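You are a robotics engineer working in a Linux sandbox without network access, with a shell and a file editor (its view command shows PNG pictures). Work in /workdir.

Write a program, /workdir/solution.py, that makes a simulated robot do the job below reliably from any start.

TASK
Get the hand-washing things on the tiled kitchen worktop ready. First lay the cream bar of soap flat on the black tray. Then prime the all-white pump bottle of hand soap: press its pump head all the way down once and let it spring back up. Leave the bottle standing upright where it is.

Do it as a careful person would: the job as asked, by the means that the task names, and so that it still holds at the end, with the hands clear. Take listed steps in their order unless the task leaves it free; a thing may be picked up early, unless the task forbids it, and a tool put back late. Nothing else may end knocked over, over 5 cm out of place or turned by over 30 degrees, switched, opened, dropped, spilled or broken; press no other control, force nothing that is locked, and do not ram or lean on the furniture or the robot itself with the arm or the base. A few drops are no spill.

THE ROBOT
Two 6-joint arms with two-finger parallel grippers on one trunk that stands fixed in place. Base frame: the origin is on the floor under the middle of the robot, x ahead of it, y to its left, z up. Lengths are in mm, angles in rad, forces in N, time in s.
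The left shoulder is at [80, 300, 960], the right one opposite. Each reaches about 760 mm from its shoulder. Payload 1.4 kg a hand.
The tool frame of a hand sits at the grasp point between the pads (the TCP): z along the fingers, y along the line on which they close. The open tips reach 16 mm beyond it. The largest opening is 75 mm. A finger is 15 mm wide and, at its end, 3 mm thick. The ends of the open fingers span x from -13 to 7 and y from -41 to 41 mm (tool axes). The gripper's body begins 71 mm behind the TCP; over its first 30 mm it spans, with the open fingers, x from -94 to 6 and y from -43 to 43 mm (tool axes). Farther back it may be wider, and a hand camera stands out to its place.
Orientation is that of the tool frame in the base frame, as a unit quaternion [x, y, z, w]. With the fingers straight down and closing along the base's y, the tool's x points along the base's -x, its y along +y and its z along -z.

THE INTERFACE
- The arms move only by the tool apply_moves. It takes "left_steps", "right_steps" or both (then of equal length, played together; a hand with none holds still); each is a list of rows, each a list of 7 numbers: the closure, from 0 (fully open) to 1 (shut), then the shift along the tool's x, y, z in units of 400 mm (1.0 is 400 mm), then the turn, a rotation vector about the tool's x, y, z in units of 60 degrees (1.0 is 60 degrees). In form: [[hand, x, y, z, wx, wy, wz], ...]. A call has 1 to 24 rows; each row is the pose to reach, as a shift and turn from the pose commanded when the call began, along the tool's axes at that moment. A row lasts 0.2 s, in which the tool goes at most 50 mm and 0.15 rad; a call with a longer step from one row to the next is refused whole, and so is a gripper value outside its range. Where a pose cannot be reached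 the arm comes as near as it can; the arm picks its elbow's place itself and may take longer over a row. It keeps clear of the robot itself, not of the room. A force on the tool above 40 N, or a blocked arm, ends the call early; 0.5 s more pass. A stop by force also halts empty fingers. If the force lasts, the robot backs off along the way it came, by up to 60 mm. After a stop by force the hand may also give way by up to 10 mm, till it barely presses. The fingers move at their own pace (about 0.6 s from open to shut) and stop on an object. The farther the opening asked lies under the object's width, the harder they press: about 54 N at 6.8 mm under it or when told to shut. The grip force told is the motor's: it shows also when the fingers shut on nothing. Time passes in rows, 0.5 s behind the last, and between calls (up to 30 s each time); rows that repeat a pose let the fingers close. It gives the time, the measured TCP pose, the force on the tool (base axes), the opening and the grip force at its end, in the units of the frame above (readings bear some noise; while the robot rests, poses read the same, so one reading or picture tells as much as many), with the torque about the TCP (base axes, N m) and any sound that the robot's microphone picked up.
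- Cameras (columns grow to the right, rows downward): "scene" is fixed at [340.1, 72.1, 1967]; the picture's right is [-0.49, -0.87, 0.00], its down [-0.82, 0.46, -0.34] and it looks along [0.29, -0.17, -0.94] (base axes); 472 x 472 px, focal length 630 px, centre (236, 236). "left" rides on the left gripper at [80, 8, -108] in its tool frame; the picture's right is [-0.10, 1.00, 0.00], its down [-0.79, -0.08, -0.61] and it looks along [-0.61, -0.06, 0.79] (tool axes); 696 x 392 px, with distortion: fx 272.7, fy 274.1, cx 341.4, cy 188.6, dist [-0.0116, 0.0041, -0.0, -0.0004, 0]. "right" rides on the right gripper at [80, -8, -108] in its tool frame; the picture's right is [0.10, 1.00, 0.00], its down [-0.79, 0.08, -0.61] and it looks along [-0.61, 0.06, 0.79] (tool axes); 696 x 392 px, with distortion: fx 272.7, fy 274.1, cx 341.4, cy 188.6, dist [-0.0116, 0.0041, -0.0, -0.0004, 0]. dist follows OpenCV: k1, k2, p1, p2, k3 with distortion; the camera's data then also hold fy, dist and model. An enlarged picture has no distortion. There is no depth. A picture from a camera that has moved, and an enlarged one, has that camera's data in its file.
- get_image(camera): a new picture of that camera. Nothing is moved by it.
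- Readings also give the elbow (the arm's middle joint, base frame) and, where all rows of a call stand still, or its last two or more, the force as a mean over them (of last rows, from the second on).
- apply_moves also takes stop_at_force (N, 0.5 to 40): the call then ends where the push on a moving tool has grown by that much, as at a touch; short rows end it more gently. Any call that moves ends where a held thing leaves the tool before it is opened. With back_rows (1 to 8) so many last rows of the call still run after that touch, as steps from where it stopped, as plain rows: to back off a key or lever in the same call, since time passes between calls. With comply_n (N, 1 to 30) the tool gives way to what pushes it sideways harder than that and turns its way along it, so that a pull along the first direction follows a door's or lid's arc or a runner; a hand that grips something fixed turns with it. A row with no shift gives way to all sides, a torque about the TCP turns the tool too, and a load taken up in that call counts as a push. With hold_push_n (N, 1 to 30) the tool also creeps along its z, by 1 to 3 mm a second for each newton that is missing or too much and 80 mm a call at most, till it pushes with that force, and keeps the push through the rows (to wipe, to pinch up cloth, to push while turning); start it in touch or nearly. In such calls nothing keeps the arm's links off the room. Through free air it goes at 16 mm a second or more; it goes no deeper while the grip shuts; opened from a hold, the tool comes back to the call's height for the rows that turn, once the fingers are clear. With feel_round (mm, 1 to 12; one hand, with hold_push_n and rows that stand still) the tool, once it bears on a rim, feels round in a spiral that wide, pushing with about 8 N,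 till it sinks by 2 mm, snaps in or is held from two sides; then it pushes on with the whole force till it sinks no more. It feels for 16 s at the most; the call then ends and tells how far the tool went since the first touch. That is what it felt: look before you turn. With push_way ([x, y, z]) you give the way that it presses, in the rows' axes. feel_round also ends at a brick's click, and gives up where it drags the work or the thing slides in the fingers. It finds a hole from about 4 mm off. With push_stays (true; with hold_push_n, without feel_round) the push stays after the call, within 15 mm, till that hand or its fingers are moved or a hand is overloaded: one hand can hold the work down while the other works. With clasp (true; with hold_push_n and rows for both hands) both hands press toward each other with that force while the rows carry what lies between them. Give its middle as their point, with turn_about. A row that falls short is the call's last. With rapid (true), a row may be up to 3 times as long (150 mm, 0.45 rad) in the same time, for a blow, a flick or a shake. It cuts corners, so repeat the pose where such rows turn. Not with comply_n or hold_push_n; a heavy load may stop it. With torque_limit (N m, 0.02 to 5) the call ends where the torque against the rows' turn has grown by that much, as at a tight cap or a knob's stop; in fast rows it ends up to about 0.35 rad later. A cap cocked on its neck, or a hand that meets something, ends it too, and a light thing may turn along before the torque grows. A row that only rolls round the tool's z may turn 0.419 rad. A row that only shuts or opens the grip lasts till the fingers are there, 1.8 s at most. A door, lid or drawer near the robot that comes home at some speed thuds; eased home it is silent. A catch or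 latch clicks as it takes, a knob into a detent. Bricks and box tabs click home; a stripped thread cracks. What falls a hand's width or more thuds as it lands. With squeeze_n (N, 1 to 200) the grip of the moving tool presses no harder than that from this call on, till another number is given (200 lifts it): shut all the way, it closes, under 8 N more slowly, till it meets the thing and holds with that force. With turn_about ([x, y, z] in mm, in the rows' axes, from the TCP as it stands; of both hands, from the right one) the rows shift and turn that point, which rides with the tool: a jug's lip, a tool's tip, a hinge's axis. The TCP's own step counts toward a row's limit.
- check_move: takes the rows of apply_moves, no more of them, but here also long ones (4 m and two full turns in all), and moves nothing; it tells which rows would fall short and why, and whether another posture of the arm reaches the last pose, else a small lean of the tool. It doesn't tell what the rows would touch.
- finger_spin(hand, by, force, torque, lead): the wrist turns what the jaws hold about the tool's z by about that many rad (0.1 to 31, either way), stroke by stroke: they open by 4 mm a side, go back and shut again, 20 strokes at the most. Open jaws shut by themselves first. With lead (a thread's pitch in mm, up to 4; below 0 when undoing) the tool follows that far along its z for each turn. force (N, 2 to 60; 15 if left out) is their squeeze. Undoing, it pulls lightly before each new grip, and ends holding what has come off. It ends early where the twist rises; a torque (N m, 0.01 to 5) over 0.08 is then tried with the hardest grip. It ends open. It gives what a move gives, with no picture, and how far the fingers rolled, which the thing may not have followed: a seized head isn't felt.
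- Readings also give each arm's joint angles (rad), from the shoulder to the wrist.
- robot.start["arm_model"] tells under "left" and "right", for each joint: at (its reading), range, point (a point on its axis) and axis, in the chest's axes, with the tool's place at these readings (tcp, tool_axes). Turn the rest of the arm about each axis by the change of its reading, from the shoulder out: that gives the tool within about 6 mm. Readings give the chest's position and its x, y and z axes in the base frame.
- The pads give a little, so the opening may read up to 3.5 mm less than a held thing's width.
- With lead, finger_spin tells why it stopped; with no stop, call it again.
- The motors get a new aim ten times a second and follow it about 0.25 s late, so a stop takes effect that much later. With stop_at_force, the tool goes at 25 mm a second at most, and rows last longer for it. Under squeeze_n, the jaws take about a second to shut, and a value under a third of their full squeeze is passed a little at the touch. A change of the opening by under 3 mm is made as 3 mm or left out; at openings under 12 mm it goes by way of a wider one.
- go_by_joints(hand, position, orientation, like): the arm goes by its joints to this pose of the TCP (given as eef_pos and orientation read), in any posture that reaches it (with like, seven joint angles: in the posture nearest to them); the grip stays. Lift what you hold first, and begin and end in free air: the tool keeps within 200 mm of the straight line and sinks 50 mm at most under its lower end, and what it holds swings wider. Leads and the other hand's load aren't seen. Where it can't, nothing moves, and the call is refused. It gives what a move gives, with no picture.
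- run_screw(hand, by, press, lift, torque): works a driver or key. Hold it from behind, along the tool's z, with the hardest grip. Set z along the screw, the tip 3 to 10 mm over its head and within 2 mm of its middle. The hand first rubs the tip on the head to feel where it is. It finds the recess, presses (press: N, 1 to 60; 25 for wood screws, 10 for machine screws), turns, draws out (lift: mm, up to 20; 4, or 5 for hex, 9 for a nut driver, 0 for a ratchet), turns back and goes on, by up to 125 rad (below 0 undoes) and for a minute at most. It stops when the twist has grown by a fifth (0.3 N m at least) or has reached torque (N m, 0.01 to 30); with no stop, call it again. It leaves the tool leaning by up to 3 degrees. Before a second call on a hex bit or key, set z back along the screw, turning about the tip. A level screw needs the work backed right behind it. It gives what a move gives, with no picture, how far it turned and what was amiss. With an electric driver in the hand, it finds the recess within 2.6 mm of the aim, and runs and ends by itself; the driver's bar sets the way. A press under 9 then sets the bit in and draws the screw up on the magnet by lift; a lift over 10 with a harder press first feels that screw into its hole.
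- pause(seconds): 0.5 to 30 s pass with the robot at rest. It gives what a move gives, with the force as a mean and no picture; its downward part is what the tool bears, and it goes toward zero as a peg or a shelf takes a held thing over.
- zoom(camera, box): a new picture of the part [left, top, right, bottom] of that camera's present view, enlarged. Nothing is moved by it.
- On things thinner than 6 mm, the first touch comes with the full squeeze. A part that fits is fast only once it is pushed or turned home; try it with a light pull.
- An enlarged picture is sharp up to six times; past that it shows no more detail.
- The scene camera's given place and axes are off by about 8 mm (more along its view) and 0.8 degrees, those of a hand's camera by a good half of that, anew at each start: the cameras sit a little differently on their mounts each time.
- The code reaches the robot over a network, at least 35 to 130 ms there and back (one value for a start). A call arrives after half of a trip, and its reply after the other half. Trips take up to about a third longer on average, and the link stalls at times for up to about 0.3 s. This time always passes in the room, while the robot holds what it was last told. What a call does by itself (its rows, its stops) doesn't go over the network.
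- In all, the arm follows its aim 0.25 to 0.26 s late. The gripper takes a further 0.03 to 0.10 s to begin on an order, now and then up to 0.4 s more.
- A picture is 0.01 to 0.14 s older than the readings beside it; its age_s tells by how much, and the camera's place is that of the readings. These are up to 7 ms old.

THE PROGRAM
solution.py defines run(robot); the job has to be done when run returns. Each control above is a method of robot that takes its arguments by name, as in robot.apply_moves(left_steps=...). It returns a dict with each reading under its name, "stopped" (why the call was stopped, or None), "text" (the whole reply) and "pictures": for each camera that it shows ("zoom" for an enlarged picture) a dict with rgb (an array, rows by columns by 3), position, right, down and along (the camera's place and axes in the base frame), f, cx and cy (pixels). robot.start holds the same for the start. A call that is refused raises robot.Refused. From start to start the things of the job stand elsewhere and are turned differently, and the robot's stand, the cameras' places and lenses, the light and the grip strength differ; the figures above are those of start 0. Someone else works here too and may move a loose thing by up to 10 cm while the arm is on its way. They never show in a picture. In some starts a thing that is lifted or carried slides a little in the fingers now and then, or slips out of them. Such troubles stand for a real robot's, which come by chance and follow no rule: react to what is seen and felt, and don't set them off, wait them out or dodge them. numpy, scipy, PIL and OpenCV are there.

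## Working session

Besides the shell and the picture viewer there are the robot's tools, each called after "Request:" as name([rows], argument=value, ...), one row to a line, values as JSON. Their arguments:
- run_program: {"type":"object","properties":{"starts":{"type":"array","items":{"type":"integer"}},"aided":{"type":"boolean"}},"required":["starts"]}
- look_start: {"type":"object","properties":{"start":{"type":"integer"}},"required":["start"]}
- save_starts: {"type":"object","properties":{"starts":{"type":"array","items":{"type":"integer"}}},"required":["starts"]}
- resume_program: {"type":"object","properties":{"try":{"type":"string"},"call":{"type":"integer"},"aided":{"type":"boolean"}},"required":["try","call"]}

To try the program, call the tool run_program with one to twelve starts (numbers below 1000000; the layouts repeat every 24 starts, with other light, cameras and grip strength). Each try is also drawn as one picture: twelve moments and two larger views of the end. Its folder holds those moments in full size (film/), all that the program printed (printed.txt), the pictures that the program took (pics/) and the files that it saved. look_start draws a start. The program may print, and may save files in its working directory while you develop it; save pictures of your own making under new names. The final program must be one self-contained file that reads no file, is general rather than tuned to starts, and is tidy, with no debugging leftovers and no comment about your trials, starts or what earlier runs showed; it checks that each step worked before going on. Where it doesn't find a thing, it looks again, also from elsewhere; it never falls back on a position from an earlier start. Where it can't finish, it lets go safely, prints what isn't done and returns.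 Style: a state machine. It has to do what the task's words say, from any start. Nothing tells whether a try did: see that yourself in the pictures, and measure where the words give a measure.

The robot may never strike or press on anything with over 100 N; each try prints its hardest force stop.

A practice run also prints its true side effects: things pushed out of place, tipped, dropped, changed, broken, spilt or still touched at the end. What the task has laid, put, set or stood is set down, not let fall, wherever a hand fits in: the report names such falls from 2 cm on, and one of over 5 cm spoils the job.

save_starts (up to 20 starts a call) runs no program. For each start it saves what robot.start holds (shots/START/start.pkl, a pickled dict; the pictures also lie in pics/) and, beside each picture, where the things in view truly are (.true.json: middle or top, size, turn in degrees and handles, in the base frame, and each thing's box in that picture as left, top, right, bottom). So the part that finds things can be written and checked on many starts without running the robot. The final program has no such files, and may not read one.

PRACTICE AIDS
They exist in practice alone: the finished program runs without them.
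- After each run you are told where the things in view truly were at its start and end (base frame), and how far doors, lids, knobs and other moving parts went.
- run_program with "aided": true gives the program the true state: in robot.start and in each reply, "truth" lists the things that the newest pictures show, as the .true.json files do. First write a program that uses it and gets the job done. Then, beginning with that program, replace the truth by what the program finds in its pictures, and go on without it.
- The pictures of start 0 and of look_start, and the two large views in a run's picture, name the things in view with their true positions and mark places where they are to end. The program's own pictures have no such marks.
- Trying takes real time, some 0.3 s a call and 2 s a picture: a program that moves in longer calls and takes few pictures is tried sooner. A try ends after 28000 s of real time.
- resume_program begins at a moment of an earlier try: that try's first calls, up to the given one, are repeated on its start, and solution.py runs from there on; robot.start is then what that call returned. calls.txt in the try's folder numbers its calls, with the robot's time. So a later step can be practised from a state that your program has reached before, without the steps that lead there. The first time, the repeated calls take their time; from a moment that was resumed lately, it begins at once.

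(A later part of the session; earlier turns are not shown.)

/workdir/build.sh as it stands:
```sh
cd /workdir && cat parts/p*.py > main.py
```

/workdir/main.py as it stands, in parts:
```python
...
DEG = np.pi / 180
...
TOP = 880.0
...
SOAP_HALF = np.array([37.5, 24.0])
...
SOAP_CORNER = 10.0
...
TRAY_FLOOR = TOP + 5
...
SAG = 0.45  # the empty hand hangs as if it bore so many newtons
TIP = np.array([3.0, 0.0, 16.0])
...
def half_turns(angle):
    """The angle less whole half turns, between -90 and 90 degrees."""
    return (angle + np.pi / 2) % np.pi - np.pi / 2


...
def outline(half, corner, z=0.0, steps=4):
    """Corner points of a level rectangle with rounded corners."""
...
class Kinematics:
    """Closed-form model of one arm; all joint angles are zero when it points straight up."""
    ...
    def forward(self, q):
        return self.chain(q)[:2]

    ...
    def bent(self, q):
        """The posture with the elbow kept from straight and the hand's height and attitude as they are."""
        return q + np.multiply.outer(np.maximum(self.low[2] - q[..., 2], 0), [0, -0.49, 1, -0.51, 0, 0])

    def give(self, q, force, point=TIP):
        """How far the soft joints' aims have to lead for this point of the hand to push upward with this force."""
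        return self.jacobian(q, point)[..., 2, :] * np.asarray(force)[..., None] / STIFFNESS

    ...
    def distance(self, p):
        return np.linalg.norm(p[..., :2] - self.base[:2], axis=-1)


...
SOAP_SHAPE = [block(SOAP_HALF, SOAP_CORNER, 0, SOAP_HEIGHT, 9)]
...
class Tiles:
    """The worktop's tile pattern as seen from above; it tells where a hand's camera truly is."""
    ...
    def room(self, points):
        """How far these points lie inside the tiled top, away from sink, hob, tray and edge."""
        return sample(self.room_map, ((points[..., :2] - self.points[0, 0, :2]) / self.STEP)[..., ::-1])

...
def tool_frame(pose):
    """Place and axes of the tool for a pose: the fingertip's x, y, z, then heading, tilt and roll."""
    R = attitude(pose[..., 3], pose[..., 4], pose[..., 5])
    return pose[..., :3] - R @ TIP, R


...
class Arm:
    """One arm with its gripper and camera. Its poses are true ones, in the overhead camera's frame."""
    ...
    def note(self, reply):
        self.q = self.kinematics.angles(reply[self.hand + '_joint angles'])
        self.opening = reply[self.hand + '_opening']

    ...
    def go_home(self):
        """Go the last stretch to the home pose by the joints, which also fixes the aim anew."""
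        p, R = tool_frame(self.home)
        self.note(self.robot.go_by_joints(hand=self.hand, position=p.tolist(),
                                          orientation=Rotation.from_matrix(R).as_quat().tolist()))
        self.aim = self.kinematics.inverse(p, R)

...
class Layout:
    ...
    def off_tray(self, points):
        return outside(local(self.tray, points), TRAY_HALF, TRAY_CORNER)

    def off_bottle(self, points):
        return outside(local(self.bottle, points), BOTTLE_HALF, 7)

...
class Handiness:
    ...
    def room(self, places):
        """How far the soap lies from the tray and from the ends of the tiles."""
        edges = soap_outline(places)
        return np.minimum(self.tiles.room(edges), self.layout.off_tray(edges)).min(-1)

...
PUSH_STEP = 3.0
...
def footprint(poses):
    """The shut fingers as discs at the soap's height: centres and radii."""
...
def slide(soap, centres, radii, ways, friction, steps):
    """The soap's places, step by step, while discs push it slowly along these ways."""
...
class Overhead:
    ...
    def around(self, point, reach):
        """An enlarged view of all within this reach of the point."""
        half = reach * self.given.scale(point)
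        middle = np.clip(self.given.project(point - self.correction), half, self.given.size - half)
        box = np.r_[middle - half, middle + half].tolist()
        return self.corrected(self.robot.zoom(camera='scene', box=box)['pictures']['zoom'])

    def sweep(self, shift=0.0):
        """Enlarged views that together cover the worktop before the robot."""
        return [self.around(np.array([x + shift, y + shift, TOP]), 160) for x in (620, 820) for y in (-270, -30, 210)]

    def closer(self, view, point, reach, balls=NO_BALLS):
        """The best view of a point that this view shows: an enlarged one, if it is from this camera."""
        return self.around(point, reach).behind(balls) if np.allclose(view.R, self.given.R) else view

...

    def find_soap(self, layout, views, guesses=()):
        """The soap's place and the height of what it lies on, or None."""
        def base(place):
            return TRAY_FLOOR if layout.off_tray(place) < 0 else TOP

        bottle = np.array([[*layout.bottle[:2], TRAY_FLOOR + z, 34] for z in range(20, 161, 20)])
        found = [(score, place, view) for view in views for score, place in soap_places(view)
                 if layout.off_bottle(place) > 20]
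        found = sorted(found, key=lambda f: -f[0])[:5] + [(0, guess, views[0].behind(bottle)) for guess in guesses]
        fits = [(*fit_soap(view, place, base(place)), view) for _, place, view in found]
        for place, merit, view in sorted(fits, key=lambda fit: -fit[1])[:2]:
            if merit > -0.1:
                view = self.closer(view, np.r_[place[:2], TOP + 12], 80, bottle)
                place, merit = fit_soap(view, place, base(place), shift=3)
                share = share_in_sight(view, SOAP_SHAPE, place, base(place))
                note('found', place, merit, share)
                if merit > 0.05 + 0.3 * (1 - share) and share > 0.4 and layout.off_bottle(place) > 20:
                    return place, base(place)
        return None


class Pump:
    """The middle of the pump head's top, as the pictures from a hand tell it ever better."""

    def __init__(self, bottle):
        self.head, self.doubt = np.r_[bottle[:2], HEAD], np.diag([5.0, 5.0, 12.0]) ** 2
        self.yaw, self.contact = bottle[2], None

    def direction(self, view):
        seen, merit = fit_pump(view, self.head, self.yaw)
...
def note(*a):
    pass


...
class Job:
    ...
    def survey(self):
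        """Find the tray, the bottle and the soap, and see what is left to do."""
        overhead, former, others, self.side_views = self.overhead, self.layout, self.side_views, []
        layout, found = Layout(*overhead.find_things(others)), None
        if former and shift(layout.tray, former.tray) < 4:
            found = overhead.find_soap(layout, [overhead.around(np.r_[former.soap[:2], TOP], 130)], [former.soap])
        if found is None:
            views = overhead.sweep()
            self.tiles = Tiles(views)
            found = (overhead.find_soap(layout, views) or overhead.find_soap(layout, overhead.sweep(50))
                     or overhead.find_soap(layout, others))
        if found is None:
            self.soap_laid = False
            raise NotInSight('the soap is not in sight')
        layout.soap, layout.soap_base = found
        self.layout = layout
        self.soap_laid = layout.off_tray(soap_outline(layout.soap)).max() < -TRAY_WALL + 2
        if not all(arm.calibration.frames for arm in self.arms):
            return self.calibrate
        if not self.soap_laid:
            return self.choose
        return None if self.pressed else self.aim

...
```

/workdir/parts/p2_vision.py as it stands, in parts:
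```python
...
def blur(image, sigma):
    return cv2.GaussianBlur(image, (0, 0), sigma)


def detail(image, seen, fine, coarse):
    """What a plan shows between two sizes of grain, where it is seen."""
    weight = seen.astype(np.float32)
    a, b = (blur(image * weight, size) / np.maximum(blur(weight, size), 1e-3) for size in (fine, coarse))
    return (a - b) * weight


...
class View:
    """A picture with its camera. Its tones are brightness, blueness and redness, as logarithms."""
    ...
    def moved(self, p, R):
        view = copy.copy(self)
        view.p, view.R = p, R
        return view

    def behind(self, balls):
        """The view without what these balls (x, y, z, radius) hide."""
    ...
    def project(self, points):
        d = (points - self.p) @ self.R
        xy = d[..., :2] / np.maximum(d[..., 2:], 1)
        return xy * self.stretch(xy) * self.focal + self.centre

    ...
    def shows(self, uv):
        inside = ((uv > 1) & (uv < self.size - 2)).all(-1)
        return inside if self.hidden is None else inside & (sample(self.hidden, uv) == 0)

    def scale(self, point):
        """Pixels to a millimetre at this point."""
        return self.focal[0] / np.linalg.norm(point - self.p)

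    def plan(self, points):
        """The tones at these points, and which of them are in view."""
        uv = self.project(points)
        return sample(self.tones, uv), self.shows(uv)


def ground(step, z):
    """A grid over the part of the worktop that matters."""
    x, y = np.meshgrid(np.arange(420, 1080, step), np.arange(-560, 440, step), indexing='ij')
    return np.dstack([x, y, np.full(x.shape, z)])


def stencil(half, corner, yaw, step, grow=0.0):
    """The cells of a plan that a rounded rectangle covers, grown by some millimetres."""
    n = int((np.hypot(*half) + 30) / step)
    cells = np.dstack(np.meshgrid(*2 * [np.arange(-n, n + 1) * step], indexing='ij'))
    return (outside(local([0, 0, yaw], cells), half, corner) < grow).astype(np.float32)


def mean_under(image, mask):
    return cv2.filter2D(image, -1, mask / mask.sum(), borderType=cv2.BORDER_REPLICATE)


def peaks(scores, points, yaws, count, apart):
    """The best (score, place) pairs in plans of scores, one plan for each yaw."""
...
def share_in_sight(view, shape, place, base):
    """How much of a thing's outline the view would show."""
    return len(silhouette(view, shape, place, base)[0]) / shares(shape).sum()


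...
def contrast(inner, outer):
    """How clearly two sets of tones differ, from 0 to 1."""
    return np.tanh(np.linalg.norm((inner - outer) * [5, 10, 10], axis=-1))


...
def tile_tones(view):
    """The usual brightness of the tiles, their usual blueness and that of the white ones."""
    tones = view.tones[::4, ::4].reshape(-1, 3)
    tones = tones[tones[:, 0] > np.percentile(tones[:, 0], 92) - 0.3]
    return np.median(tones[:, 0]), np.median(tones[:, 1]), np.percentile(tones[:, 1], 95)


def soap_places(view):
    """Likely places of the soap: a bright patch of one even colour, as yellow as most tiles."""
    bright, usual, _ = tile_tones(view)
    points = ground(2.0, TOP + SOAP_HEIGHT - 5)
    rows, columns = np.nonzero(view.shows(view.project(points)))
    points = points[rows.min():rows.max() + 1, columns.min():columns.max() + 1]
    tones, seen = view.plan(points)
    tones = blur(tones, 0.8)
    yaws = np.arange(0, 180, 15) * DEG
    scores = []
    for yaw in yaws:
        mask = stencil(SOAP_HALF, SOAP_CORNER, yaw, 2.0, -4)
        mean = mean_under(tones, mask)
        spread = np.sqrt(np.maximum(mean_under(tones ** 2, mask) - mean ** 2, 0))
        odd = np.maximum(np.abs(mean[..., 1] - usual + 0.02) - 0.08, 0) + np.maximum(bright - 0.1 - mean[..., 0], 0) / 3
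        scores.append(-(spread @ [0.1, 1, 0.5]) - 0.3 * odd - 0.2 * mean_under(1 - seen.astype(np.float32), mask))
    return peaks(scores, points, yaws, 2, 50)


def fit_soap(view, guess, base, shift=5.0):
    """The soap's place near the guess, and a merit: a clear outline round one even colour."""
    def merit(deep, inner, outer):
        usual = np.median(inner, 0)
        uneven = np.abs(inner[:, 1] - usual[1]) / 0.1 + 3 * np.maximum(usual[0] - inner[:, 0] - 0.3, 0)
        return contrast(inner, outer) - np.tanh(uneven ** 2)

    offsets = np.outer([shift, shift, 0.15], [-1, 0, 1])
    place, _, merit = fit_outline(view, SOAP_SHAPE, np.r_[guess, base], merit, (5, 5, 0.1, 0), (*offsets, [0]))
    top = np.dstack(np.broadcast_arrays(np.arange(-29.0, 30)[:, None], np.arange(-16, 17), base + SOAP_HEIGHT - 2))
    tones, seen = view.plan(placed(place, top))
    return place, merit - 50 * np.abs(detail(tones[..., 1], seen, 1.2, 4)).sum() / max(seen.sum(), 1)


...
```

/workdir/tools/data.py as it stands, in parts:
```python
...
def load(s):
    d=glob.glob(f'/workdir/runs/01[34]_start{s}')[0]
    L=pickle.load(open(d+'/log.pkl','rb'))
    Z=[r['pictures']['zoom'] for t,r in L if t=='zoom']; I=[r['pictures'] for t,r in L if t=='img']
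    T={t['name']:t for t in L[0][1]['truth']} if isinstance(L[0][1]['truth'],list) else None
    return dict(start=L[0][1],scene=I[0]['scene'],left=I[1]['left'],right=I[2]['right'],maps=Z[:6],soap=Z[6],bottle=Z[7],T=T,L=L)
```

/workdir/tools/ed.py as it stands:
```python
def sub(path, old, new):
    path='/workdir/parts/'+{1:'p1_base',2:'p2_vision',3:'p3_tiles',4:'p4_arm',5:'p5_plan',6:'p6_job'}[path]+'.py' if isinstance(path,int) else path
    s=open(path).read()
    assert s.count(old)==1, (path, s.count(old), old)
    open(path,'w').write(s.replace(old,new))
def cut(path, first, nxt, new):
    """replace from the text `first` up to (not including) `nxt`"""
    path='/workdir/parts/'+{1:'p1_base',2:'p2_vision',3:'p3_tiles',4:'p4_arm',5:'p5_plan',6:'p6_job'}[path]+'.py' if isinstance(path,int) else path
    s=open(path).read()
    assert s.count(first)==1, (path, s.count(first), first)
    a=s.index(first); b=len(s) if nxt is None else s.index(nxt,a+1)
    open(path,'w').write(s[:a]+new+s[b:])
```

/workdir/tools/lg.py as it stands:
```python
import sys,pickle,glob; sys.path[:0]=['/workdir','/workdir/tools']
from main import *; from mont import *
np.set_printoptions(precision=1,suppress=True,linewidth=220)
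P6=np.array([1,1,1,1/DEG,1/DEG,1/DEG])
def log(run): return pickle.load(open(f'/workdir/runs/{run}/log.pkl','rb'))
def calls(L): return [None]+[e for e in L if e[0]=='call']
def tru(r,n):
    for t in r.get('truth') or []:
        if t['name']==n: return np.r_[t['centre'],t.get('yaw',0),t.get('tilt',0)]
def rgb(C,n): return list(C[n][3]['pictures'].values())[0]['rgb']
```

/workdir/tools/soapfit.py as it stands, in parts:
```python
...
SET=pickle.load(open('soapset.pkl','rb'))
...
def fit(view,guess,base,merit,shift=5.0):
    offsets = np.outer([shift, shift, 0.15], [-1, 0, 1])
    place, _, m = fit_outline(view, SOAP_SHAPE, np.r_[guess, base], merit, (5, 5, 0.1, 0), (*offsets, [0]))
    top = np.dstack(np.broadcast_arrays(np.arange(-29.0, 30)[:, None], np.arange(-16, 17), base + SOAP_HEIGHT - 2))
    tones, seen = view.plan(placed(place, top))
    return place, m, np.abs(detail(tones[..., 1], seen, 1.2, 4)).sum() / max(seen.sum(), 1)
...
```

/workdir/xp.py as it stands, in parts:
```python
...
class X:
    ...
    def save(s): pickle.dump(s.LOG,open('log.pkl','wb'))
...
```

View /workdir/view/a.png

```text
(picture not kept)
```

```bash
cd /workdir/tools && cat > soapcand.py <<'EOF'
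from soapfit import *
def places(view,w,wo,cap):
    bright, usual, _ = tile_tones(view)
    points = ground(2.0, TOP + SOAP_HEIGHT - 5)
    rows, columns = np.nonzero(view.shows(view.project(points)))
    points = points[rows.min():rows.max() + 1, columns.min():columns.max() + 1]
    tones, seen = view.plan(points)
    tones = blur(tones, 0.8)
    yaws = np.arange(0, 180, 15) * DEG
    scores = []
    for yaw in yaws:
        mask,wide = (stencil(SOAP_HALF, SOAP_CORNER, yaw, 2.0, g) for g in (-4,2))
        mean = mean_under(tones, mask)
        spread = np.sqrt(np.maximum(mean_under(tones ** 2, mask) - mean ** 2, 0))
        odd = np.maximum(np.abs(mean[..., 1] - usual + 0.02) - 0.08, 0) + np.maximum(bright - 0.1 - mean[..., 0], 0) / 3
        shade=np.minimum(mean[...,0]-mean_under(tones[...,0],wide-mask),cap)
        scores.append(w*shade-(spread @ [0.1, 1, 0.5]) - wo * odd - 0.2 * mean_under(1 - seen.astype(np.float32), mask))
    return peaks(scores, points, yaws, 2, 50)
PAR=[(0,0.3,0.2),(0.15,0.3,0.2),(0.3,0.3,0.2),(0.3,0.15,0.15),(0.5,0.3,0.15)]
def one(a):
    s,g=a; rng=np.random.default_rng(s); out=[[] for p in PAR]
    M=[o for o in SET if o['kind']=='map' and o['s']==s]
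    ref=np.mean([np.percentile(o['pic']['rgb'][...,:2].mean(-1),85) for o in M])
    for o in M:
        pic=o['pic']
        if g!=1:
            im=pic['rgb'].astype(np.float32)*g/ref+rng.normal(0,1.5,pic['rgb'].shape); pic={**pic,'rgb':np.clip(im,0,255).astype(np.uint8)}
        v=View(pic)
        for j,p in enumerate(PAR): out[j]+=[(sc,np.linalg.norm(pl[:2]-o['t'][:2])<28) for sc,pl in places(v,*p) if np.linalg.norm(pl[:2]-o['bottle'][:2])>45]
    res=[]
    for o in out:
        o=np.array(sorted(o,reverse=True)); t=o[:,1]>0
        res.append((np.argmax(t) if t.any() else 20, (o[t,0].max() if t.any() else -1)-o[~t,0].max()))
    return res
if __name__=='__main__':
    for g in (1,245,265):
        R=np.array(Pool(2).map(one,[(s,g) for s in range(24)]))
        for j,p in enumerate(PAR): print(g,p,'ranks',np.bincount(R[:,j,0].astype(int)),'margin',1000*np.percentile(R[:,j,1],[0,10,50]))
EOF
time python3 soapcand.py
```

```text
1 (0, 0.3, 0.2) ranks [23  0  1] margin [-10.25   2.    12.67]
1 (0.15, 0.3, 0.2) ranks [24] margin [ 6.83 14.81 25.96]
1 (0.3, 0.3, 0.2) ranks [24] margin [12.65 15.21 25.96]
1 (0.3, 0.15, 0.15) ranks [24] margin [ 8.64 13.37 26.34]
1 (0.5, 0.3, 0.15) ranks [24] margin [ 8.7  13.37 26.34]
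245 (0, 0.3, 0.2) ranks [17  3  3  1] margin [-20.01 -14.69  10.87]
245 (0.15, 0.3, 0.2) ranks [23  0  1] margin [-8.57  7.8  24.05]
245 (0.3, 0.3, 0.2) ranks [23  1] margin [-5.8   9.53 22.61]
245 (0.3, 0.15, 0.15) ranks [23  1] margin [-3.55 10.12 27.32]
245 (0.5, 0.3, 0.15) ranks [23  1] margin [-3.55 10.32 28.29]
265 (0, 0.3, 0.2) ranks [10  6  4  2  1  1] margin [-26.22 -18.58  -3.  ]
265 (0.15, 0.3, 0.2) ranks [16  6  0  2] margin [-15.53  -9.52   3.52]
265 (0.3, 0.3, 0.2) ranks [14  6  2  1  1] margin [-23.01 -12.77   2.72]
265 (0.3, 0.15, 0.15) ranks [16  7  1] margin [-15.49 -12.48   5.77]
265 (0.5, 0.3, 0.15) ranks [16  7  1] margin [-18.89 -12.36   6.07]
real	5m2.836s
user	9m48.018s
sys	0m6.557s
```

```bash
cd /workdir/tools && cat > e_.py <<'EOF'
from ed import *
sub(2,'''    """Likely places of the soap: a bright patch of one even colour, as yellow as most tiles."""''',
 '''    """Likely places of the soap: a bright, even patch, as yellow as most tiles and with a darker edge."""''')
cut(2,"        mask = stencil(SOAP_HALF, SOAP_CORNER, yaw, 2.0, -4)","    return peaks(scores, points, yaws, 2, 50)",'''        core, whole = (stencil(SOAP_HALF, SOAP_CORNER, yaw, 2.0, grow) for grow in (-4, 2))
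        mean = mean_under(tones, core)
        spread = np.sqrt(np.maximum(mean_under(tones ** 2, core) - mean ** 2, 0))
        shade = np.minimum(mean[..., 0] - mean_under(tones[..., 0], whole - core), 0.17)
        odd = np.maximum(np.abs(mean[..., 1] - usual + 0.02) - 0.08, 0) + np.maximum(bright - 0.1 - mean[..., 0], 0) / 2
        scores.append(0.2 * (shade - odd - mean_under(1 - seen.astype(np.float32), core)) - spread @ [0.1, 1, 0.5])
''')
cut(2,'''    """The soap's place near the guess, and a merit: a clear''',"    offsets = np.outer([shift",'''    """The soap's place near the guess, and a merit: a smooth top that darkens toward a clear outline."""
    def merit(deep, inner, outer):
        shade = (deep - inner) @ [1, 1, 0]
        uneven = (3 * np.maximum(shade - 0.55, 0)) ** 2 + ((inner[:, 1] - np.median(inner[:, 1])) / 0.2) ** 2
        return 0.4 * contrast(inner, outer) + 0.6 * np.tanh(10 * shade) - np.tanh(uneven)

''')
sub(2,"merit - 50 * np.abs(detail(","merit - 25 * np.abs(detail(")
cut(6,"    def find_soap(self, layout, views, guesses=()):","class Pump:",'''    def find_soap(self, layout, tiles, views, guesses=()):
        """The soap's place and the height of what it lies on, or None."""
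        def base(place):
            return TRAY_FLOOR if layout.off_tray(place) < 0 else TOP

        def possible(place, view):
            lies = layout.off_tray(place) < 10 or tiles.room(place[None])[0] > 0
            return lies and layout.off_bottle(place) > 20 and view.scale(np.r_[place[:2], TOP]) > 0.8

        bottle = np.array([[*layout.bottle[:2], TRAY_FLOOR + z, 34] for z in range(20, 161, 20)])
        found = [(score, place, view) for view in views for score, place in soap_places(view) if possible(place, view)]
        found = sorted(found, key=lambda f: -f[0])[:6] + [(0, guess, views[0].behind(bottle)) for guess in guesses]
        fits = [(*fit_soap(view, place, base(place)), view) for _, place, view in found]
        for place, merit, view in sorted(fits, key=lambda fit: -fit[1])[:2]:
            if merit > 0.2:
                view = self.closer(view, np.r_[place[:2], TOP + 12], 80, bottle)
                place, merit = fit_soap(view, place, base(place), shift=3)
                share = share_in_sight(view, SOAP_SHAPE, place, base(place))
                note('found', place, merit, share)
                if merit > 0.42 + 0.2 * (1 - share) and share > 0.4 and possible(place, view):
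                    return place, base(place)
        return None


''')
cut(6,"            found = overhead.find_soap(layout, [overhead.around","        if found is None:\n            self.soap_laid = False",'''            view = overhead.around(np.r_[former.soap[:2], TOP], 130)
            found = overhead.find_soap(layout, self.tiles, [view], [former.soap])
        if found is None:
            views = overhead.sweep()
            self.tiles = Tiles(views)
            found = (overhead.find_soap(layout, self.tiles, views)
                     or overhead.find_soap(layout, self.tiles, overhead.sweep(50))
                     or overhead.find_soap(layout, self.tiles, others))
''')
EOF
python3 e_.py; cd ..; sh build.sh; cd tools; cat > a_.py <<'EOF'
from lg import *
np.set_printoptions(precision=2)
L=log('039_start8'); C=calls(L)
for e in L:
    if e[0]=='look' and 140<e[6]<155:
        v=View(C[e[6]][3]['pictures'][e[1]]).moved(e[4],e[5])
        print(e[6],[(np.round(p[:2]),round(float(m),2),round(v.scale(np.r_[p[:2],TOP]),2)) for sc,g in soap_places(v) for p,m in [fit_soap(v,g,TOP)]])
# the look past the arm
import re
for run in ['039_start8','039_start14','039_start12','039_start23','039_start6','037_start6','037_start0','037_start3']:
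    L=log(run); C=calls(L); out=[]; k=0
    for l in open(f'/workdir/runs/{run}/trace.txt'):
        m=re.match(r'\s+(\d+) soap .*\] (\S+) (\S+)',l)
        if not m: continue
        n=int(m.group(1)); st=[e for e in L if e[0]=='state' and e[2]<=n][-1]; lay=st[3]
        v=View(C[n][3]['pictures']['zoom']); t0=[tru(C[j][3],'bar of soap') for j in range(st[2],0,-1) if tru(C[j][3],'bar of soap') is not None][0]; t1=tru(C[n][3],'bar of soap')
        p,me=fit_soap(v,lay.soap,lay.soap_base,3); out.append('%s%.2f/%s'%('MOVED ' if t1 is None or np.linalg.norm(t1[:2]-t0[:2])>5 else '',me,m.group(3)))
    print(run,out[:9])
EOF
python3 a_.py
```

```text
141 [(array([1007.,  106.]), 0.2, np.float64(0.38)), (array([715.,  34.]), -0.04, np.float64(0.53))]
143 [(array([ 800., -522.]), 0.26, np.float64(0.31)), (array([ 794., -513.]), 0.26, np.float64(0.31))]
145 [(array([ 532., -580.]), 0.44, np.float64(0.38)), (array([ 950., -324.]), 0.11, np.float64(0.35))]
149 [(array([1007., -220.]), 0.48, np.float64(0.39)), (array([ 691., -378.]), -0.01, np.float64(0.66))]
151 [(array([700.,  44.]), 0.07, np.float64(0.55)), (array([ 812., -120.]), 0.01, np.float64(0.51))]
153 [(array([922.,  63.]), 0.27, np.float64(0.41)), (array([801.,  33.]), 0.02, np.float64(0.49))]
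039_start8 ['0.71/1.0', '0.60/1.0', '0.65/0.89', '-0.00/0.0', '0.10/0.58', '0.09/0.53', '0.09/0.51', '0.08/0.53', '0.09/0.54']
039_start14 ['0.77/1.0', '0.69/0.75', '0.64/0.73', '0.80/0.9', '0.71/0.75', '0.75/0.83', '0.70/0.8', '0.31/0.67', '0.83/0.89']
039_start12 ['-0.17/0.43', '0.27/0.71', 'MOVED -0.76/0.76', '0.41/0.82']
039_start23 ['MOVED -0.52/0.75', '0.53/0.62', '0.56/0.55', '0.67/0.79', '-0.38/0.24', '0.56/0.74', '-0.11/0.27']
039_start6 ['0.08/0.0', '0.03/0.31', '0.08/0.6']
037_start6 ['0.40/0.62', '0.03/0.29', 'MOVED -0.03/0.54', '-0.18/0.54']
037_start0 ['-0.05/0.62', '-0.54/0.49']
037_start3 ['-0.44/0.49', '-0.46/0.49']
```

```bash
cd /workdir && for s in 14 23 20; do echo == $s; grep -A1 "^> push\|^   soap \[" runs/039_start$s/trace.txt | grep -v "^--\|^> choose\|^> calib" | sed 's/tray.*| true/true/; s/\] \[.*//' | cut -c1-110 | head -$([ $s = 14 ] && echo 24 || echo 20); done
```

```text
== 14
   soap [753.9 109.8  66.5] true [ 765.  109.  892. -111.    0.
   soap [753.9 109.7  66.3] true [ 765.  109.  892. -111.    0.
> push 34 left  [[798.1 149.1 894.  -15.3  70.  -90. ]
 [728.  108.6 894.  -15.3  70.  -90. ]]
   soap [734.6  68.3  81.9] true [ 747.   69.  892. -100.    0.
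> push 56 left  [[723.8  15.7 890.  -19.   62.   65. ]
 [708.3  73.6 890.  -19.   62.   65. ]]
   soap [742.9  96.1  65.9] true [ 756.   97.  892. -115.    0.
> push 80 left  [[724.3  49.7 890.  -16.6  62.   65. ]
 [714.2  87.4 890.  -16.6  62.   65. ]]
   soap [749.7 110.1  55.6] true [ 760.  109.  892. -123.    0.
> push 98 left  [[791.7 168.1 894.  -29.4  70.   90. ]
 [791.7  96.1 894.  -29.4  70.   90. ]]
   soap [749.8  56.8  54. ] true [ 762.   57.  892. -128.    0.
> push 116 left  [[725.8  12.8 890.  -19.4  62.   65. ]
 [725.8  48.8 890.  -19.4  62.   65. ]]
   soap [758.9  71.2  48.6] true [ 770.   69.  892. -133.    0.
> push 138 left  [[798.5 119.3 894.   -4.1  70.  -90. ]
 [775.2  96.  894.   -4.1  70.  -90. ]]
   soap [752.4  54.5  55.3] true [ 765.   55.  892. -128.    0.
> push 163 left  [[717.8  18.2 890.  -19.5  62.   65. ]
 [726.3  50.  890.  -19.5  62.   65. ]]
   soap [762.8  68.7  46.8] true [ 774.   67.  892. -134.    0.
> push 183 left  [[738.8  16.7 894.   -4.2  70.  -90. ]
== 23
   soap [615.8  88.7  61.7] true [ 635.  108.  892. -119.    0.
   soap [615.7  88.8  61.8] true [ 635.  108.  892. -119.    0.
> push 41 left  [[659.3 128.3 890.  -20.8  49.    0. ]
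 [624.8  68.5 890.  -20.8  49.    0. ]]
   soap [705.7  87.4  61. ] true [ 725.  105.  892. -119.    0.
> push 60 left  [[734.5  25.5 894.  -18.2  70.   90. ]
 [680.5 119.  894.  -18.2  70.   90. ]]
   soap [714.4 143.4  62.4] true [ 734.  158.  892. -119.    0.
> push 85 left  [[776.  192.8 894.    0.6  70.  -90. ]
 [682.4 138.8 894.    0.6  70.  -90. ]]
   soap [704.6 125.4  74.1] true [ 724.  140.  892. -108.    0.
> push 103 left  [[757.  162.6 894.  -15.2  70.  -90. ]
 [663.5 108.6 894.  -15.2  70.  -90. ]]
   soap [671.3  68.3  81.5] true [ 689.   84.  892. -101.    0.
> push 120 left  [[728.9 108.5 890.  -20.8  62.   65. ]
 [635.4  54.5 890.  -20.8  62.   65. ]]
   soap [614.7  23.7  90.1] true [633.  41. 892. -89.   0.
> push 137 right  [[666.7   5.7 890.   30.3  56.   45. ]
 [588.7   5.7 890.   30.3  56.   45. ]]
   soap [577.3  31.7  62.7] true [ 595.   51.  892. -117.    0.
== 20
   soap [682.4 169.7  71.3] true [691. 161. 892.  72.   0.
   soap [682.4 169.6  71.5] true [691. 161. 892.  72.   0.
> push 32 left  [[741.9 159.9 890.  -11.8  56.  -45. ]
 [654.9 183.2 890.  -11.8  56.  -45. ]]
   soap [635.1 178.3  75.7] true [643. 170. 892.  76.   0.
> push 50 left  [[689.1 190.3 890.  -11.9  49.    0. ]
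 [620.1 190.3 890.  -11.9  49.    0. ]]
   soap [594.  173.2  92.7] true [602. 165. 892.  92.   0.
   soap [621.8  -0.2 -19.6] true [629. -10. 897. 160.   0.
> aim 99  
   soap [621.8  -0.2 -19.6] true [629. -10. 897. 160.   0.
```

```bash
cd /workdir/tools && cat > pushfit.py <<'EOF'
from lg import *
import re,main
def collect(runs):
    out=[]
    for d in sorted(sum([glob.glob(f'/workdir/runs/{r}') for r in runs],[])):
        run=d.split('/')[-1]; L=log(run); C=calls(L)
        idx=[i for i,e in enumerate(L) if e[0]=='state']
        class R: start=[e for e in L if e[0]=='start'][0][1]
        for a,b in zip(idx,idx[1:]):
            if L[a][1]!='push' or L[b][1]!='survey' : continue
            seg=L[a:b]; lay=L[a][3]; first,last=L[a][4]
            looks=[e for e in seg if e[0]=='look']
            if not looks or not looks[-1][3] or first[1]<-400: continue
            lk=looks[-1]; arm=Arm(R,lk[1]); K=arm.kinematics
            sends=[e for e in seg[seg.index(lk) if 0 else [i for i,e in enumerate(seg) if e is lk][0]:] if e[0]=='send']
            p0,R0=K.forward(lk[2]); pt,Rt=tool_frame(lk[7])
            def pose(q):
                p,Rr=K.forward(q); dR=Rt@R0.T; Rr=dR@Rr; p=pt+(p-p0)
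                return np.r_[p+Rr@TIP,np.arctan2(Rr[1,2],Rr[0,2]),np.arccos(-Rr[2,2]),np.arctan2(Rr[2,1],-Rr[2,0])]
            ends=[pose(e[5]) for e in sends]; j=min(range(len(ends)),key=lambda j:np.linalg.norm((ends[j]-last)[:2])+abs(ends[j][2]-last[2])/2-0.3*j)
            if j==0: continue
            def T(n0,step):
                for n in range(n0,0 if step<0 else len(C),step):
                    t=tru(C[n][3],'bar of soap')
                    if t is not None: return t
            t00,t0,t1=T(L[a][2],-1),T(lk[6]+1,-1),T(L[b][2]+1,1)
            if t1 is None or np.linalg.norm(t00[:2]-t0[:2])>3 or t1[4]>5: continue
            after=lay.soap+np.r_[t1[:2]-t0[:2],half_turns((t1[3]-t0[3])*DEG)]
            out.append(dict(id=f'{run[1:3]}_{run.split("start")[1]}:{L[a][2]}',soap=lay.soap,after=after,first=first,last=last,a=ends[j-1],b=ends[j],r=K.distance(lay.soap)))
    return out
def predict(o,mu):
    n=np.linalg.norm((o['b']-o['a'])[:2]); w=(o['b']-o['a'])[None,:2]/max(n,1e-6); mid=o['a'].copy(); mid[2:]=(o['a'][2:]+o['b'][2:])/2
    ce,ra=footprint(mid[None]); return slide(o['soap'],ce,ra,w,mu,max(int(round(n/PUSH_STEP)),1))[0,-1]
if __name__=='__main__':
    D=collect(sys.argv[1:]); pickle.dump(D,open('pushset.pkl','wb')); S=np.array([1,1,1/DEG]); np.set_printoptions(precision=0)
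    for o in [o for o in D if o['r']<760]:
        print(o['id'].ljust(9),'%.0f'%o['r'],o['first'][4:]/DEG,'start',(o['a']-o['first'])[:3],'end',(o['b']-o['last'])[:3],'real',(o['after']-o['soap'])*S,'mu.2',(predict(o,0.2)-o['soap'])*S,'mu.6',(predict(o,0.6)-o['soap'])*S)
EOF
python3 pushfit.py '039*' '037*' | tr -s ' ' | sed 's/\.\([] ]\)/\1/g'
```

```text
37_2:42 608 [49 0] start [-1 0 -3] end [5 2 5] real [-23 -39 -2] mu.2 [-27 -29 -19] mu.6 [-27 -30 -20]
37_6:48 687 [ 62 -65] start [ 1 -0 1] end [ 7 2 13] real [-63 -30 24] mu.2 [-32 -35 55] mu.6 [-41 -32 61]
39_12:40 589 [49 0] start [ 0 -0 1] end [ 7 -1 11] real [-35 -18 16] mu.2 [-33 -10 32] mu.6 [-33 -19 25]
39_13:42 633 [49 0] start [ 0 0 -0] end [ 5 -5 9] real [ 2 47 -32] mu.2 [ -2 42 -49] mu.6 [ 6 43 -43]
39_14:34 719 [ 70 -90] start [-1 -0 -1] end [2 4 5] real [-18 -40 11] mu.2 [-16 -36 28] mu.6 [-25 -37 38]
39_14:56 713 [62 65] start [0 0 1] end [ 2 -5 5] real [ 9 28 -15] mu.2 [ 8 26 -32] mu.6 [ 7 26 -34]
39_14:80 713 [62 65] start [ 1 -1 -1] end [ 2 -4 2] real [ 4 12 -8] mu.2 [ 5 12 -18] mu.6 [ 4 13 -21]
39_14:98 715 [70 90] start [ 0 -0 -2] end [2 0 9] real [ 2 -52 -5] mu.2 [-21 -34 -27] mu.6 [-19 -40 -38]
39_14:116 731 [62 65] start [ 1 -0 1] end [ 2 -5 4] real [ 8 12 -5] mu.2 [ 7 13 -13] mu.6 [ 7 13 -14]
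39_14:138 735 [ 70 -90] start [ 0 0 -2] end [2 4 8] real [ -5 -14 5] mu.2 [ -6 -12 7] mu.6 [ -6 -12 8]
39_14:163 735 [62 65] start [ 0 -1 -1] end [ 2 -4 4] real [ 9 12 -6] mu.2 [ 11 11 -13] mu.6 [ 11 11 -13]
39_14:183 740 [ 70 -90] start [ 1 -1 0] end [ 1 -5 5] real [11 11 -2] mu.2 [ 9 11 -16] mu.6 [ 7 12 -21]
39_14:202 745 [ 70 -90] start [ 1 0 -0] end [ 3 4 10] real [ -6 -19 1] mu.2 [ -5 -15 -1] mu.6 [ -5 -17 6]
39_14:222 745 [ 70 -90] start [-0 -0 -3] end [ 1 -5 5] real [ 8 7 -9] mu.2 [ 8 9 -17] mu.6 [ 7 10 -22]
39_14:245 751 [ 70 -90] start [ 0 0 -0] end [2 5 7] real [ -4 -19 -5] mu.2 [ -4 -14 -8] mu.6 [ -4 -14 -8]
39_14:263 754 [ 70 -90] start [ 1 0 -1] end [-0 -3 0] real [13 8 -3] mu.2 [ 12 9 -16] mu.6 [ 11 11 -23]
39_20:32 636 [ 56 -45] start [1 0 1] end [ 6 -2 16] real [-48 9 4] mu.2 [-53 1 33] mu.6 [-53 1 33]
39_20:50 588 [49 0] start [-2 0 -0] end [ 7 1 11] real [-41 -5 16] mu.2 [-36 -7 33] mu.6 [-35 -12 31]
39_23:60 680 [70 90] start [-1 -1 -4] end [-0 -3 4] real [ 9 53 0] mu.2 [ 1 58 -57] mu.6 [ -2 51 -76]
39_23:85 673 [ 70 -90] start [ 1 -0 -0] end [ 3 1 11] real [-10 -18 11] mu.2 [-12 -40 39] mu.6 [-26 -46 65]
39_23:103 668 [ 70 -90] start [ 0 0 -2] end [0 2 5] real [-35 -56 7] mu.2 [-21 -51 26] mu.6 [-38 -55 65]
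39_23:120 654 [62 65] start [ 1 0 -0] end [ 5 2 12] real [-56 -43 12] mu.2 [-40 -49 54] mu.6 [-34 -51 61]
39_23:137 642 [56 45] start [1 1 0] end [ 7 0 14] real [-38 10 -28] mu.2 [-26 12 -51] mu.6 [-27 11 -52]
39_6:52 687 [62 65] start [ 1 0 -0] end [ 6 1 15] real [-43 -23 28] mu.2 [-28 -30 54] mu.6 [-34 -27 61]
39_8:42 705 [ 70 -90] start [ 0 -1 0] end [2 3 4] real [-22 -73 1] mu.2 [-31 -69 49] mu.6 [-32 -69 53]
39_8:73 703 [ 70 -90] start [ 0 -0 -1] end [2 1 6] real [-25 -57 2] mu.2 [-31 -50 58] mu.6 [-28 -45 72]
39_8:97 698 [ 70 -90] start [ 2 -2 6] end [ 4 2 11] real [-8 -1 2] mu.2 [-23 -23 55] mu.6 [-23 -20 60]
```

```bash
cd /workdir/tools && cat > lagfit.py <<'EOF'
from lg import *
np.set_printoptions(precision=2)
rows=[]
for d in sorted(glob.glob('/workdir/runs/03[79]*')):
    run=d.split('/')[-1]; L=log(run); st=[e for e in L if e[0]=='start'][0][1]; K={h:Kinematics(st,h) for h in('left','right')}; state=''
    for e in L:
        if e[0]=='state': state=e[1]
        if e[0]=='send' and not e[6] and state in('push','pick','calibrate'):
            _,h,q0,a0,aims,q1,_=e; k=K[h]; aims=k.bent(aims)
            if len(aims)<3: continue
            p=k.forward(q1)[0]
            if p[1]<-420: continue
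            tail=aims[-1]-aims[max(len(aims)//2,0)-1]
            rows.append(np.r_[int(run.split('start')[1])+100*int(run[2]),h=='left',k.distance(p),len(aims),np.degrees(np.r_[q1-q0,tail,aims[-1]-q1-k.give(q1,SAG)]),np.degrees(q1)])
A=np.array(rows); np.save('lag.npy',A)
for j in range(6):
    dq,tail,lag=A[:,4+j],A[:,10+j],A[:,16+j]
    for nm,sel in (('+',(dq>1.5)&(tail>0.7)),('-',(dq<-1.5)&(tail<-0.7))):
        print(j,nm,*[f'r{lo}: n{(s).sum()} {np.median(lag[s]):.2f}±{np.std(lag[s]):.2f}' for lo,hi in((300,500),(500,620),(620,700),(700,800)) for s in [sel&(A[:,2]>=lo)&(A[:,2]<hi)] if s.any()])
EOF
python3 lagfit.py
```

```text
0 + r300: n113 0.19±0.17 r500: n28 0.24±0.12 r620: n5 0.33±0.12 r700: n8 0.36±0.09
0 - r300: n46 -0.18±0.12 r500: n55 -0.19±0.09 r620: n46 -0.27±0.09 r700: n20 -0.20±0.14
1 + r300: n55 0.79±0.25 r500: n80 0.95±0.31 r620: n51 1.12±0.20 r700: n93 1.25±0.26
1 - r300: n102 -0.37±0.25 r500: n11 -0.45±0.27 r620: n23 -0.69±0.15 r700: n40 -0.78±0.24
2 + r300: n102 0.46±0.39 r500: n13 0.55±0.56 r620: n19 0.49±0.23 r700: n39 0.12±0.40
2 - r300: n52 -0.52±0.37 r500: n83 -0.53±0.54 r620: n63 -0.47±0.39 r700: n78 -0.35±0.57
3 + r300: n83 0.67±0.26 r500: n57 0.67±0.43 r620: n23 0.83±0.40 r700: n71 1.03±0.43
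3 - r300: n57 -0.07±0.31 r500: n26 0.20±0.43 r620: n52 0.50±0.41 r700: n60 0.34±0.41
4 + r300: n54 0.28±0.18 r500: n11 0.21±0.21 r620: n8 0.20±0.17 r700: n17 0.10±0.26
4 - r300: n7 -0.10±0.22 r500: n23 -0.29±0.23 r620: n36 -0.22±0.23 r700: n7 -0.06±0.15
5 + r300: n59 0.27±0.16 r500: n15 0.32±0.19 r620: n13 0.21±0.16 r700: n10 0.27±0.12
5 - r300: n19 -0.23±0.19 r500: n26 -0.31±0.22 r620: n37 -0.23±0.16 r700: n41 -0.23±0.14
```

```bash
cd /workdir/tools && cat sag.py | head -30; cat > lag2.py <<'EOF'
from lg import *
np.set_printoptions(precision=2)
rows=[]
for d in sorted(glob.glob('/workdir/runs/03[679]*')):
    run=d.split('/')[-1]; L=log(run); st=[e for e in L if e[0]=='start'][0][1]; K={h:Kinematics(st,h) for h in('left','right')}; state=''; last=None; valid={'left':True,'right':True}
    for e in L:
        if e[0]=='state': state=e[1]
        if e[0]=='call':
            last=e
            if e[1]=='go_by_joints': valid[e[2]['hand']]=True
        if e[0]=='send' and e[6]: valid[e[1]]=False
        if e[0]=='send' and valid[e[1]] and state in('push','pick','calibrate','aim','carry'):
            _,h,q0,a0,aims,q1,_=e; k=K[h]; aims=k.bent(aims)
            if len(aims)<3: continue
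            p=k.forward(q1)[0]
            if p[1]<-420 or p[2]<885: continue
            tail=aims[-1]-aims[max(len(aims)//2,0)-1]; op=last[3][h+'_opening']
            rows.append(np.r_[int(run.split('start')[1]),h=='left',['push','pick','calibrate','aim','carry'].index(state),40<op<58 and state=='carry',np.degrees(np.r_[q1-q0,tail,aims[-1]-q1,k.give(q1,1.0)]),k.distance(p)])
A=np.array(rows); np.save('lag.npy',A)
def fit(B,j):
    dq,tail,lag,g=B[:,4+j],B[:,10+j],B[:,16+j],B[:,22+j]; s=(np.abs(dq)>1.5)&(tail*np.sign(dq)>0.7)
    if s.sum()<6: return '   -   '
    X=np.c_[np.sign(dq),g][s]; c=np.linalg.lstsq(X,lag[s],rcond=None)[0]; return 'play %.2f sag %5.2f rms %.2f'%(*c,np.std(lag[s]-X@c))
E=A[A[:,3]==0]
for k,nm in enumerate(['push','pick','cal','aim']): print(nm,*[fit(E[E[:,2]==k],j) for j in(1,2,3)],sep=' | ')
print('held',*[fit(A[A[:,3]==1],j) for j in(1,2,3)],sep=' | ')
for s in np.unique(E[:,0]):
    for h in (1,0):
        B=E[(E[:,0]==s)&(E[:,1]==h)]
        if len(B)>22: print(int(s),'rl'[h],*[fit(B,j) for j in(1,2,3)],sep=' | ')
EOF
python3 lag2.py
```

```text
from lg import *
import re,collections
for run in sys.argv[1:]:
    st=None; Z=collections.defaultdict(list)
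    for l in open(f'/workdir/runs/{run}/trace.txt'):
        if l.startswith('>'): st=l.split()[1]
        m=re.match(r'\s+settle \d+ \[([^\]]*)\]',l)
        if m: Z[st].append(float(m.group(1).split()[2]))
    print(run,{k:(len(v),round(np.mean(v),1),round(np.std(v),1)) for k,v in Z.items()}.__repr__().replace('np.float64',''))
push | play 0.81 sag -0.21 rms 0.31 | play 0.35 sag  0.57 rms 0.45 | play 0.32 sag -0.09 rms 0.38
pick | play -0.27 sag -2.77 rms 0.28 | play 0.42 sag  0.74 rms 0.49 | play 0.33 sag -0.01 rms 0.39
cal | play 0.62 sag -0.41 rms 0.27 | play 0.51 sag  0.53 rms 0.46 | play 0.35 sag -0.10 rms 0.35
aim | play -0.07 sag -2.05 rms 0.16 | play -0.41 sag  3.59 rms 0.31 | play 0.60 sag  0.04 rms 0.37
held | play 0.77 sag  0.81 rms 0.50 | play 0.27 sag  1.25 rms 0.66 | play 0.15 sag  1.05 rms 0.63
0 | r | play 0.46 sag -0.44 rms 0.21 | play 0.73 sag -0.63 rms 0.51 | play 0.20 sag  0.04 rms 0.24
1 | r | play 0.63 sag -0.89 rms 0.21 | play 0.47 sag  1.04 rms 0.36 | play 0.40 sag -0.14 rms 0.30
2 | l | play 0.63 sag -0.21 rms 0.25 | play 0.28 sag  0.04 rms 0.33 | play 0.20 sag -0.09 rms 0.24
2 | r | play 0.64 sag -0.06 rms 0.16 | play 0.57 sag  0.16 rms 0.26 | play 0.60 sag  0.11 rms 0.37
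3 | r | play 0.62 sag -0.17 rms 0.23 | play 0.52 sag -0.03 rms 0.30 | play 0.24 sag  0.22 rms 0.29
6 | l | play 0.70 sag -0.41 rms 0.26 | play 0.32 sag  1.54 rms 0.43 | play 0.26 sag -0.27 rms 0.28
6 | r | play 0.50 sag -0.36 rms 0.23 | play 0.40 sag  0.92 rms 0.33 | play 0.43 sag  0.00 rms 0.29
8 | l | play 0.81 sag  0.03 rms 0.25 | play 0.30 sag  0.67 rms 0.34 | play 0.33 sag -0.05 rms 0.23
12 | r | play 0.61 sag -0.38 rms 0.23 | play 0.40 sag  0.56 rms 0.42 | play 0.35 sag  0.18 rms 0.31
14 | l | play 0.84 sag -0.21 rms 0.31 | play 0.34 sag  0.61 rms 0.47 | play 0.34 sag -0.08 rms 0.37
20 | l | play 0.76 sag -1.01 rms 0.43 | play 0.80 sag  1.01 rms 0.72 | play 0.39 sag -0.20 rms 0.50
23 | l | play 0.76 sag -0.23 rms 0.37 | play 0.30 sag  0.91 rms 0.47 | play 0.40 sag -0.12 rms 0.37
23 | r | play 0.58 sag -0.28 rms 0.27 | play 0.28 sag  0.32 rms 0.56 | play 0.40 sag  0.02 rms 0.54
```

```bash
cd /workdir/tools && cat > a_.py <<'EOF'
from lg import *
np.set_printoptions(precision=2)
A=np.load('lag.npy'); ST=np.array([80e3,80e3,10e3])
dq,tail,lag,g=A[:,5:8],A[:,11:14],A[:,17:20],A[:,23:26]; Jz=np.radians(g)*ST; r=A[:,28]
sg=np.clip(tail/0.7,-1,1); ok=(np.abs(dq[:,0])>1.5)&(np.abs(tail[:,0])>0.7)
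for nm,sel in (('empty',A[:,3]==0),('held',A[:,3]==1)):
    s=ok&sel&(r>520); y=(Jz*np.radians(lag)).sum(1)
    X=np.c_[Jz*np.radians(sg),(Jz*np.radians(g)).sum(1)]
    c=np.linalg.lstsq(X[s],y[s],rcond=None)[0]; print(nm,s.sum(),'fit',c,'rms',np.std(y[s]-X[s]@c))
    w=0.8*(nm=='held')
    for par in ([1,.3,.4,.45+w],[1,.3,.4,w],[.8,.4,.35,w],[.8,.4,.35,.15+w],[.7,.4,.35,w],c):
        e=X@par-y; print('  ',np.array(par),*['%s %.1f±%.1f'%(k,e[s&m].mean(),e[s&m].std()) for k,m in (('down',sg[:,0]>0),('up',sg[:,0]<0),('down far',(sg[:,0]>0)&(r>680)),('up far',(sg[:,0]<0)&(r>660))) if (s&m).any()],sep=' | ')
EOF
python3 a_.py; python3 sag.py 039_start{6,10,12,13,20,23} | cut -c1-200
```

```text
empty 402 fit [0.86 0.51 0.37 0.08] rms 2.2502757698750147
   | [1.   0.3  0.4  0.45] | down 1.1±3.0 | up 6.3±3.0 | down far 4.1±1.9 | up far 5.5±1.9
   | [1.  0.3 0.4 0. ] | down -3.8±1.9 | up -0.1±3.6 | down far -2.8±1.8 | up far -1.5±2.1
   | [0.8  0.4  0.35 0.  ] | down -1.1±2.0 | up -2.2±3.2 | down far 0.1±1.8 | up far -3.5±1.9
   | [0.8  0.4  0.35 0.15] | down 0.6±2.3 | up -0.1±3.0 | down far 2.4±1.8 | up far -1.2±1.8
   | [0.7  0.4  0.35 0.  ] | down 0.0±2.1 | up -3.5±3.3 | down far 1.4±1.8 | up far -4.8±1.9
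   | [0.86 0.51 0.37 0.08] | down -0.2±2.1 | up -0.1±2.9 | down far 1.0±2.1 | up far -1.0±2.0
held 56 fit [0.8  0.92 1.71 0.89] rms 4.41223001297859
   | [1.   0.3  0.4  1.25] | down -0.5±4.0 | up 5.7±5.3
   | [1.  0.3 0.4 0.8] | down -4.1±3.8 | up 2.2±5.3
   | [0.8  0.4  0.35 0.8 ] | down -1.3±3.9 | up -0.2±5.3
   | [0.8  0.4  0.35 0.95] | down -0.1±3.9 | up 1.0±5.3
   | [0.7  0.4  0.35 0.8 ] | down -0.2±3.9 | up -1.2±5.3
   | [0.8  0.92 1.71 0.89] | down -0.1±3.8 | up -0.1±5.2
039_start6 {'push': (2, (2.8), (2.2)), 'pick': (4, (-0.0), (1.2)), 'carry': (2, (-0.8), (1.4)), 'put': (2, (1.8), (3.2)), 'aim': (3, (-2.3), (1.3))}
039_start10 {'pick': (4, (0.8), (1.3)), 'carry': (2, (3.8), (0.3)), 'put': (2, (-3.2), (2.3)), 'aim': (3, (-1.7), (0.3))}
039_start12 {'push': (2, (0.5), (0.6)), 'pick': (6, (-0.4), (1.4)), 'carry': (2, (0.0), (2.7)), 'put': (2, (1.2), (1.4)), 'aim': (3, (-1.1), (0.3))}
039_start13 {'push': (2, (1.8), (1.2)), 'pick': (2, (0.0), (0.4)), 'carry': (1, (1.2), (0.0)), 'put': (1, (0.7), (0.0)), 'aim': (3, (-0.7), (0.9))}
039_start20 {'push': (4, (0.8), (1.6)), 'pick': (2, (0.8), (1.5)), 'carry': (1, (0.3), (0.0)), 'put': (1, (-1.9), (0.0)), 'aim': (3, (1.7), (0.9))}
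039_start23 {'push': (12, (2.9), (2.4)), 'pick': (2, (-2.2), (2.6)), 'carry': (1, (0.2), (0.0)), 'put': (1, (3.8), (0.0)), 'aim': (3, (0.7), (0.2))}
```

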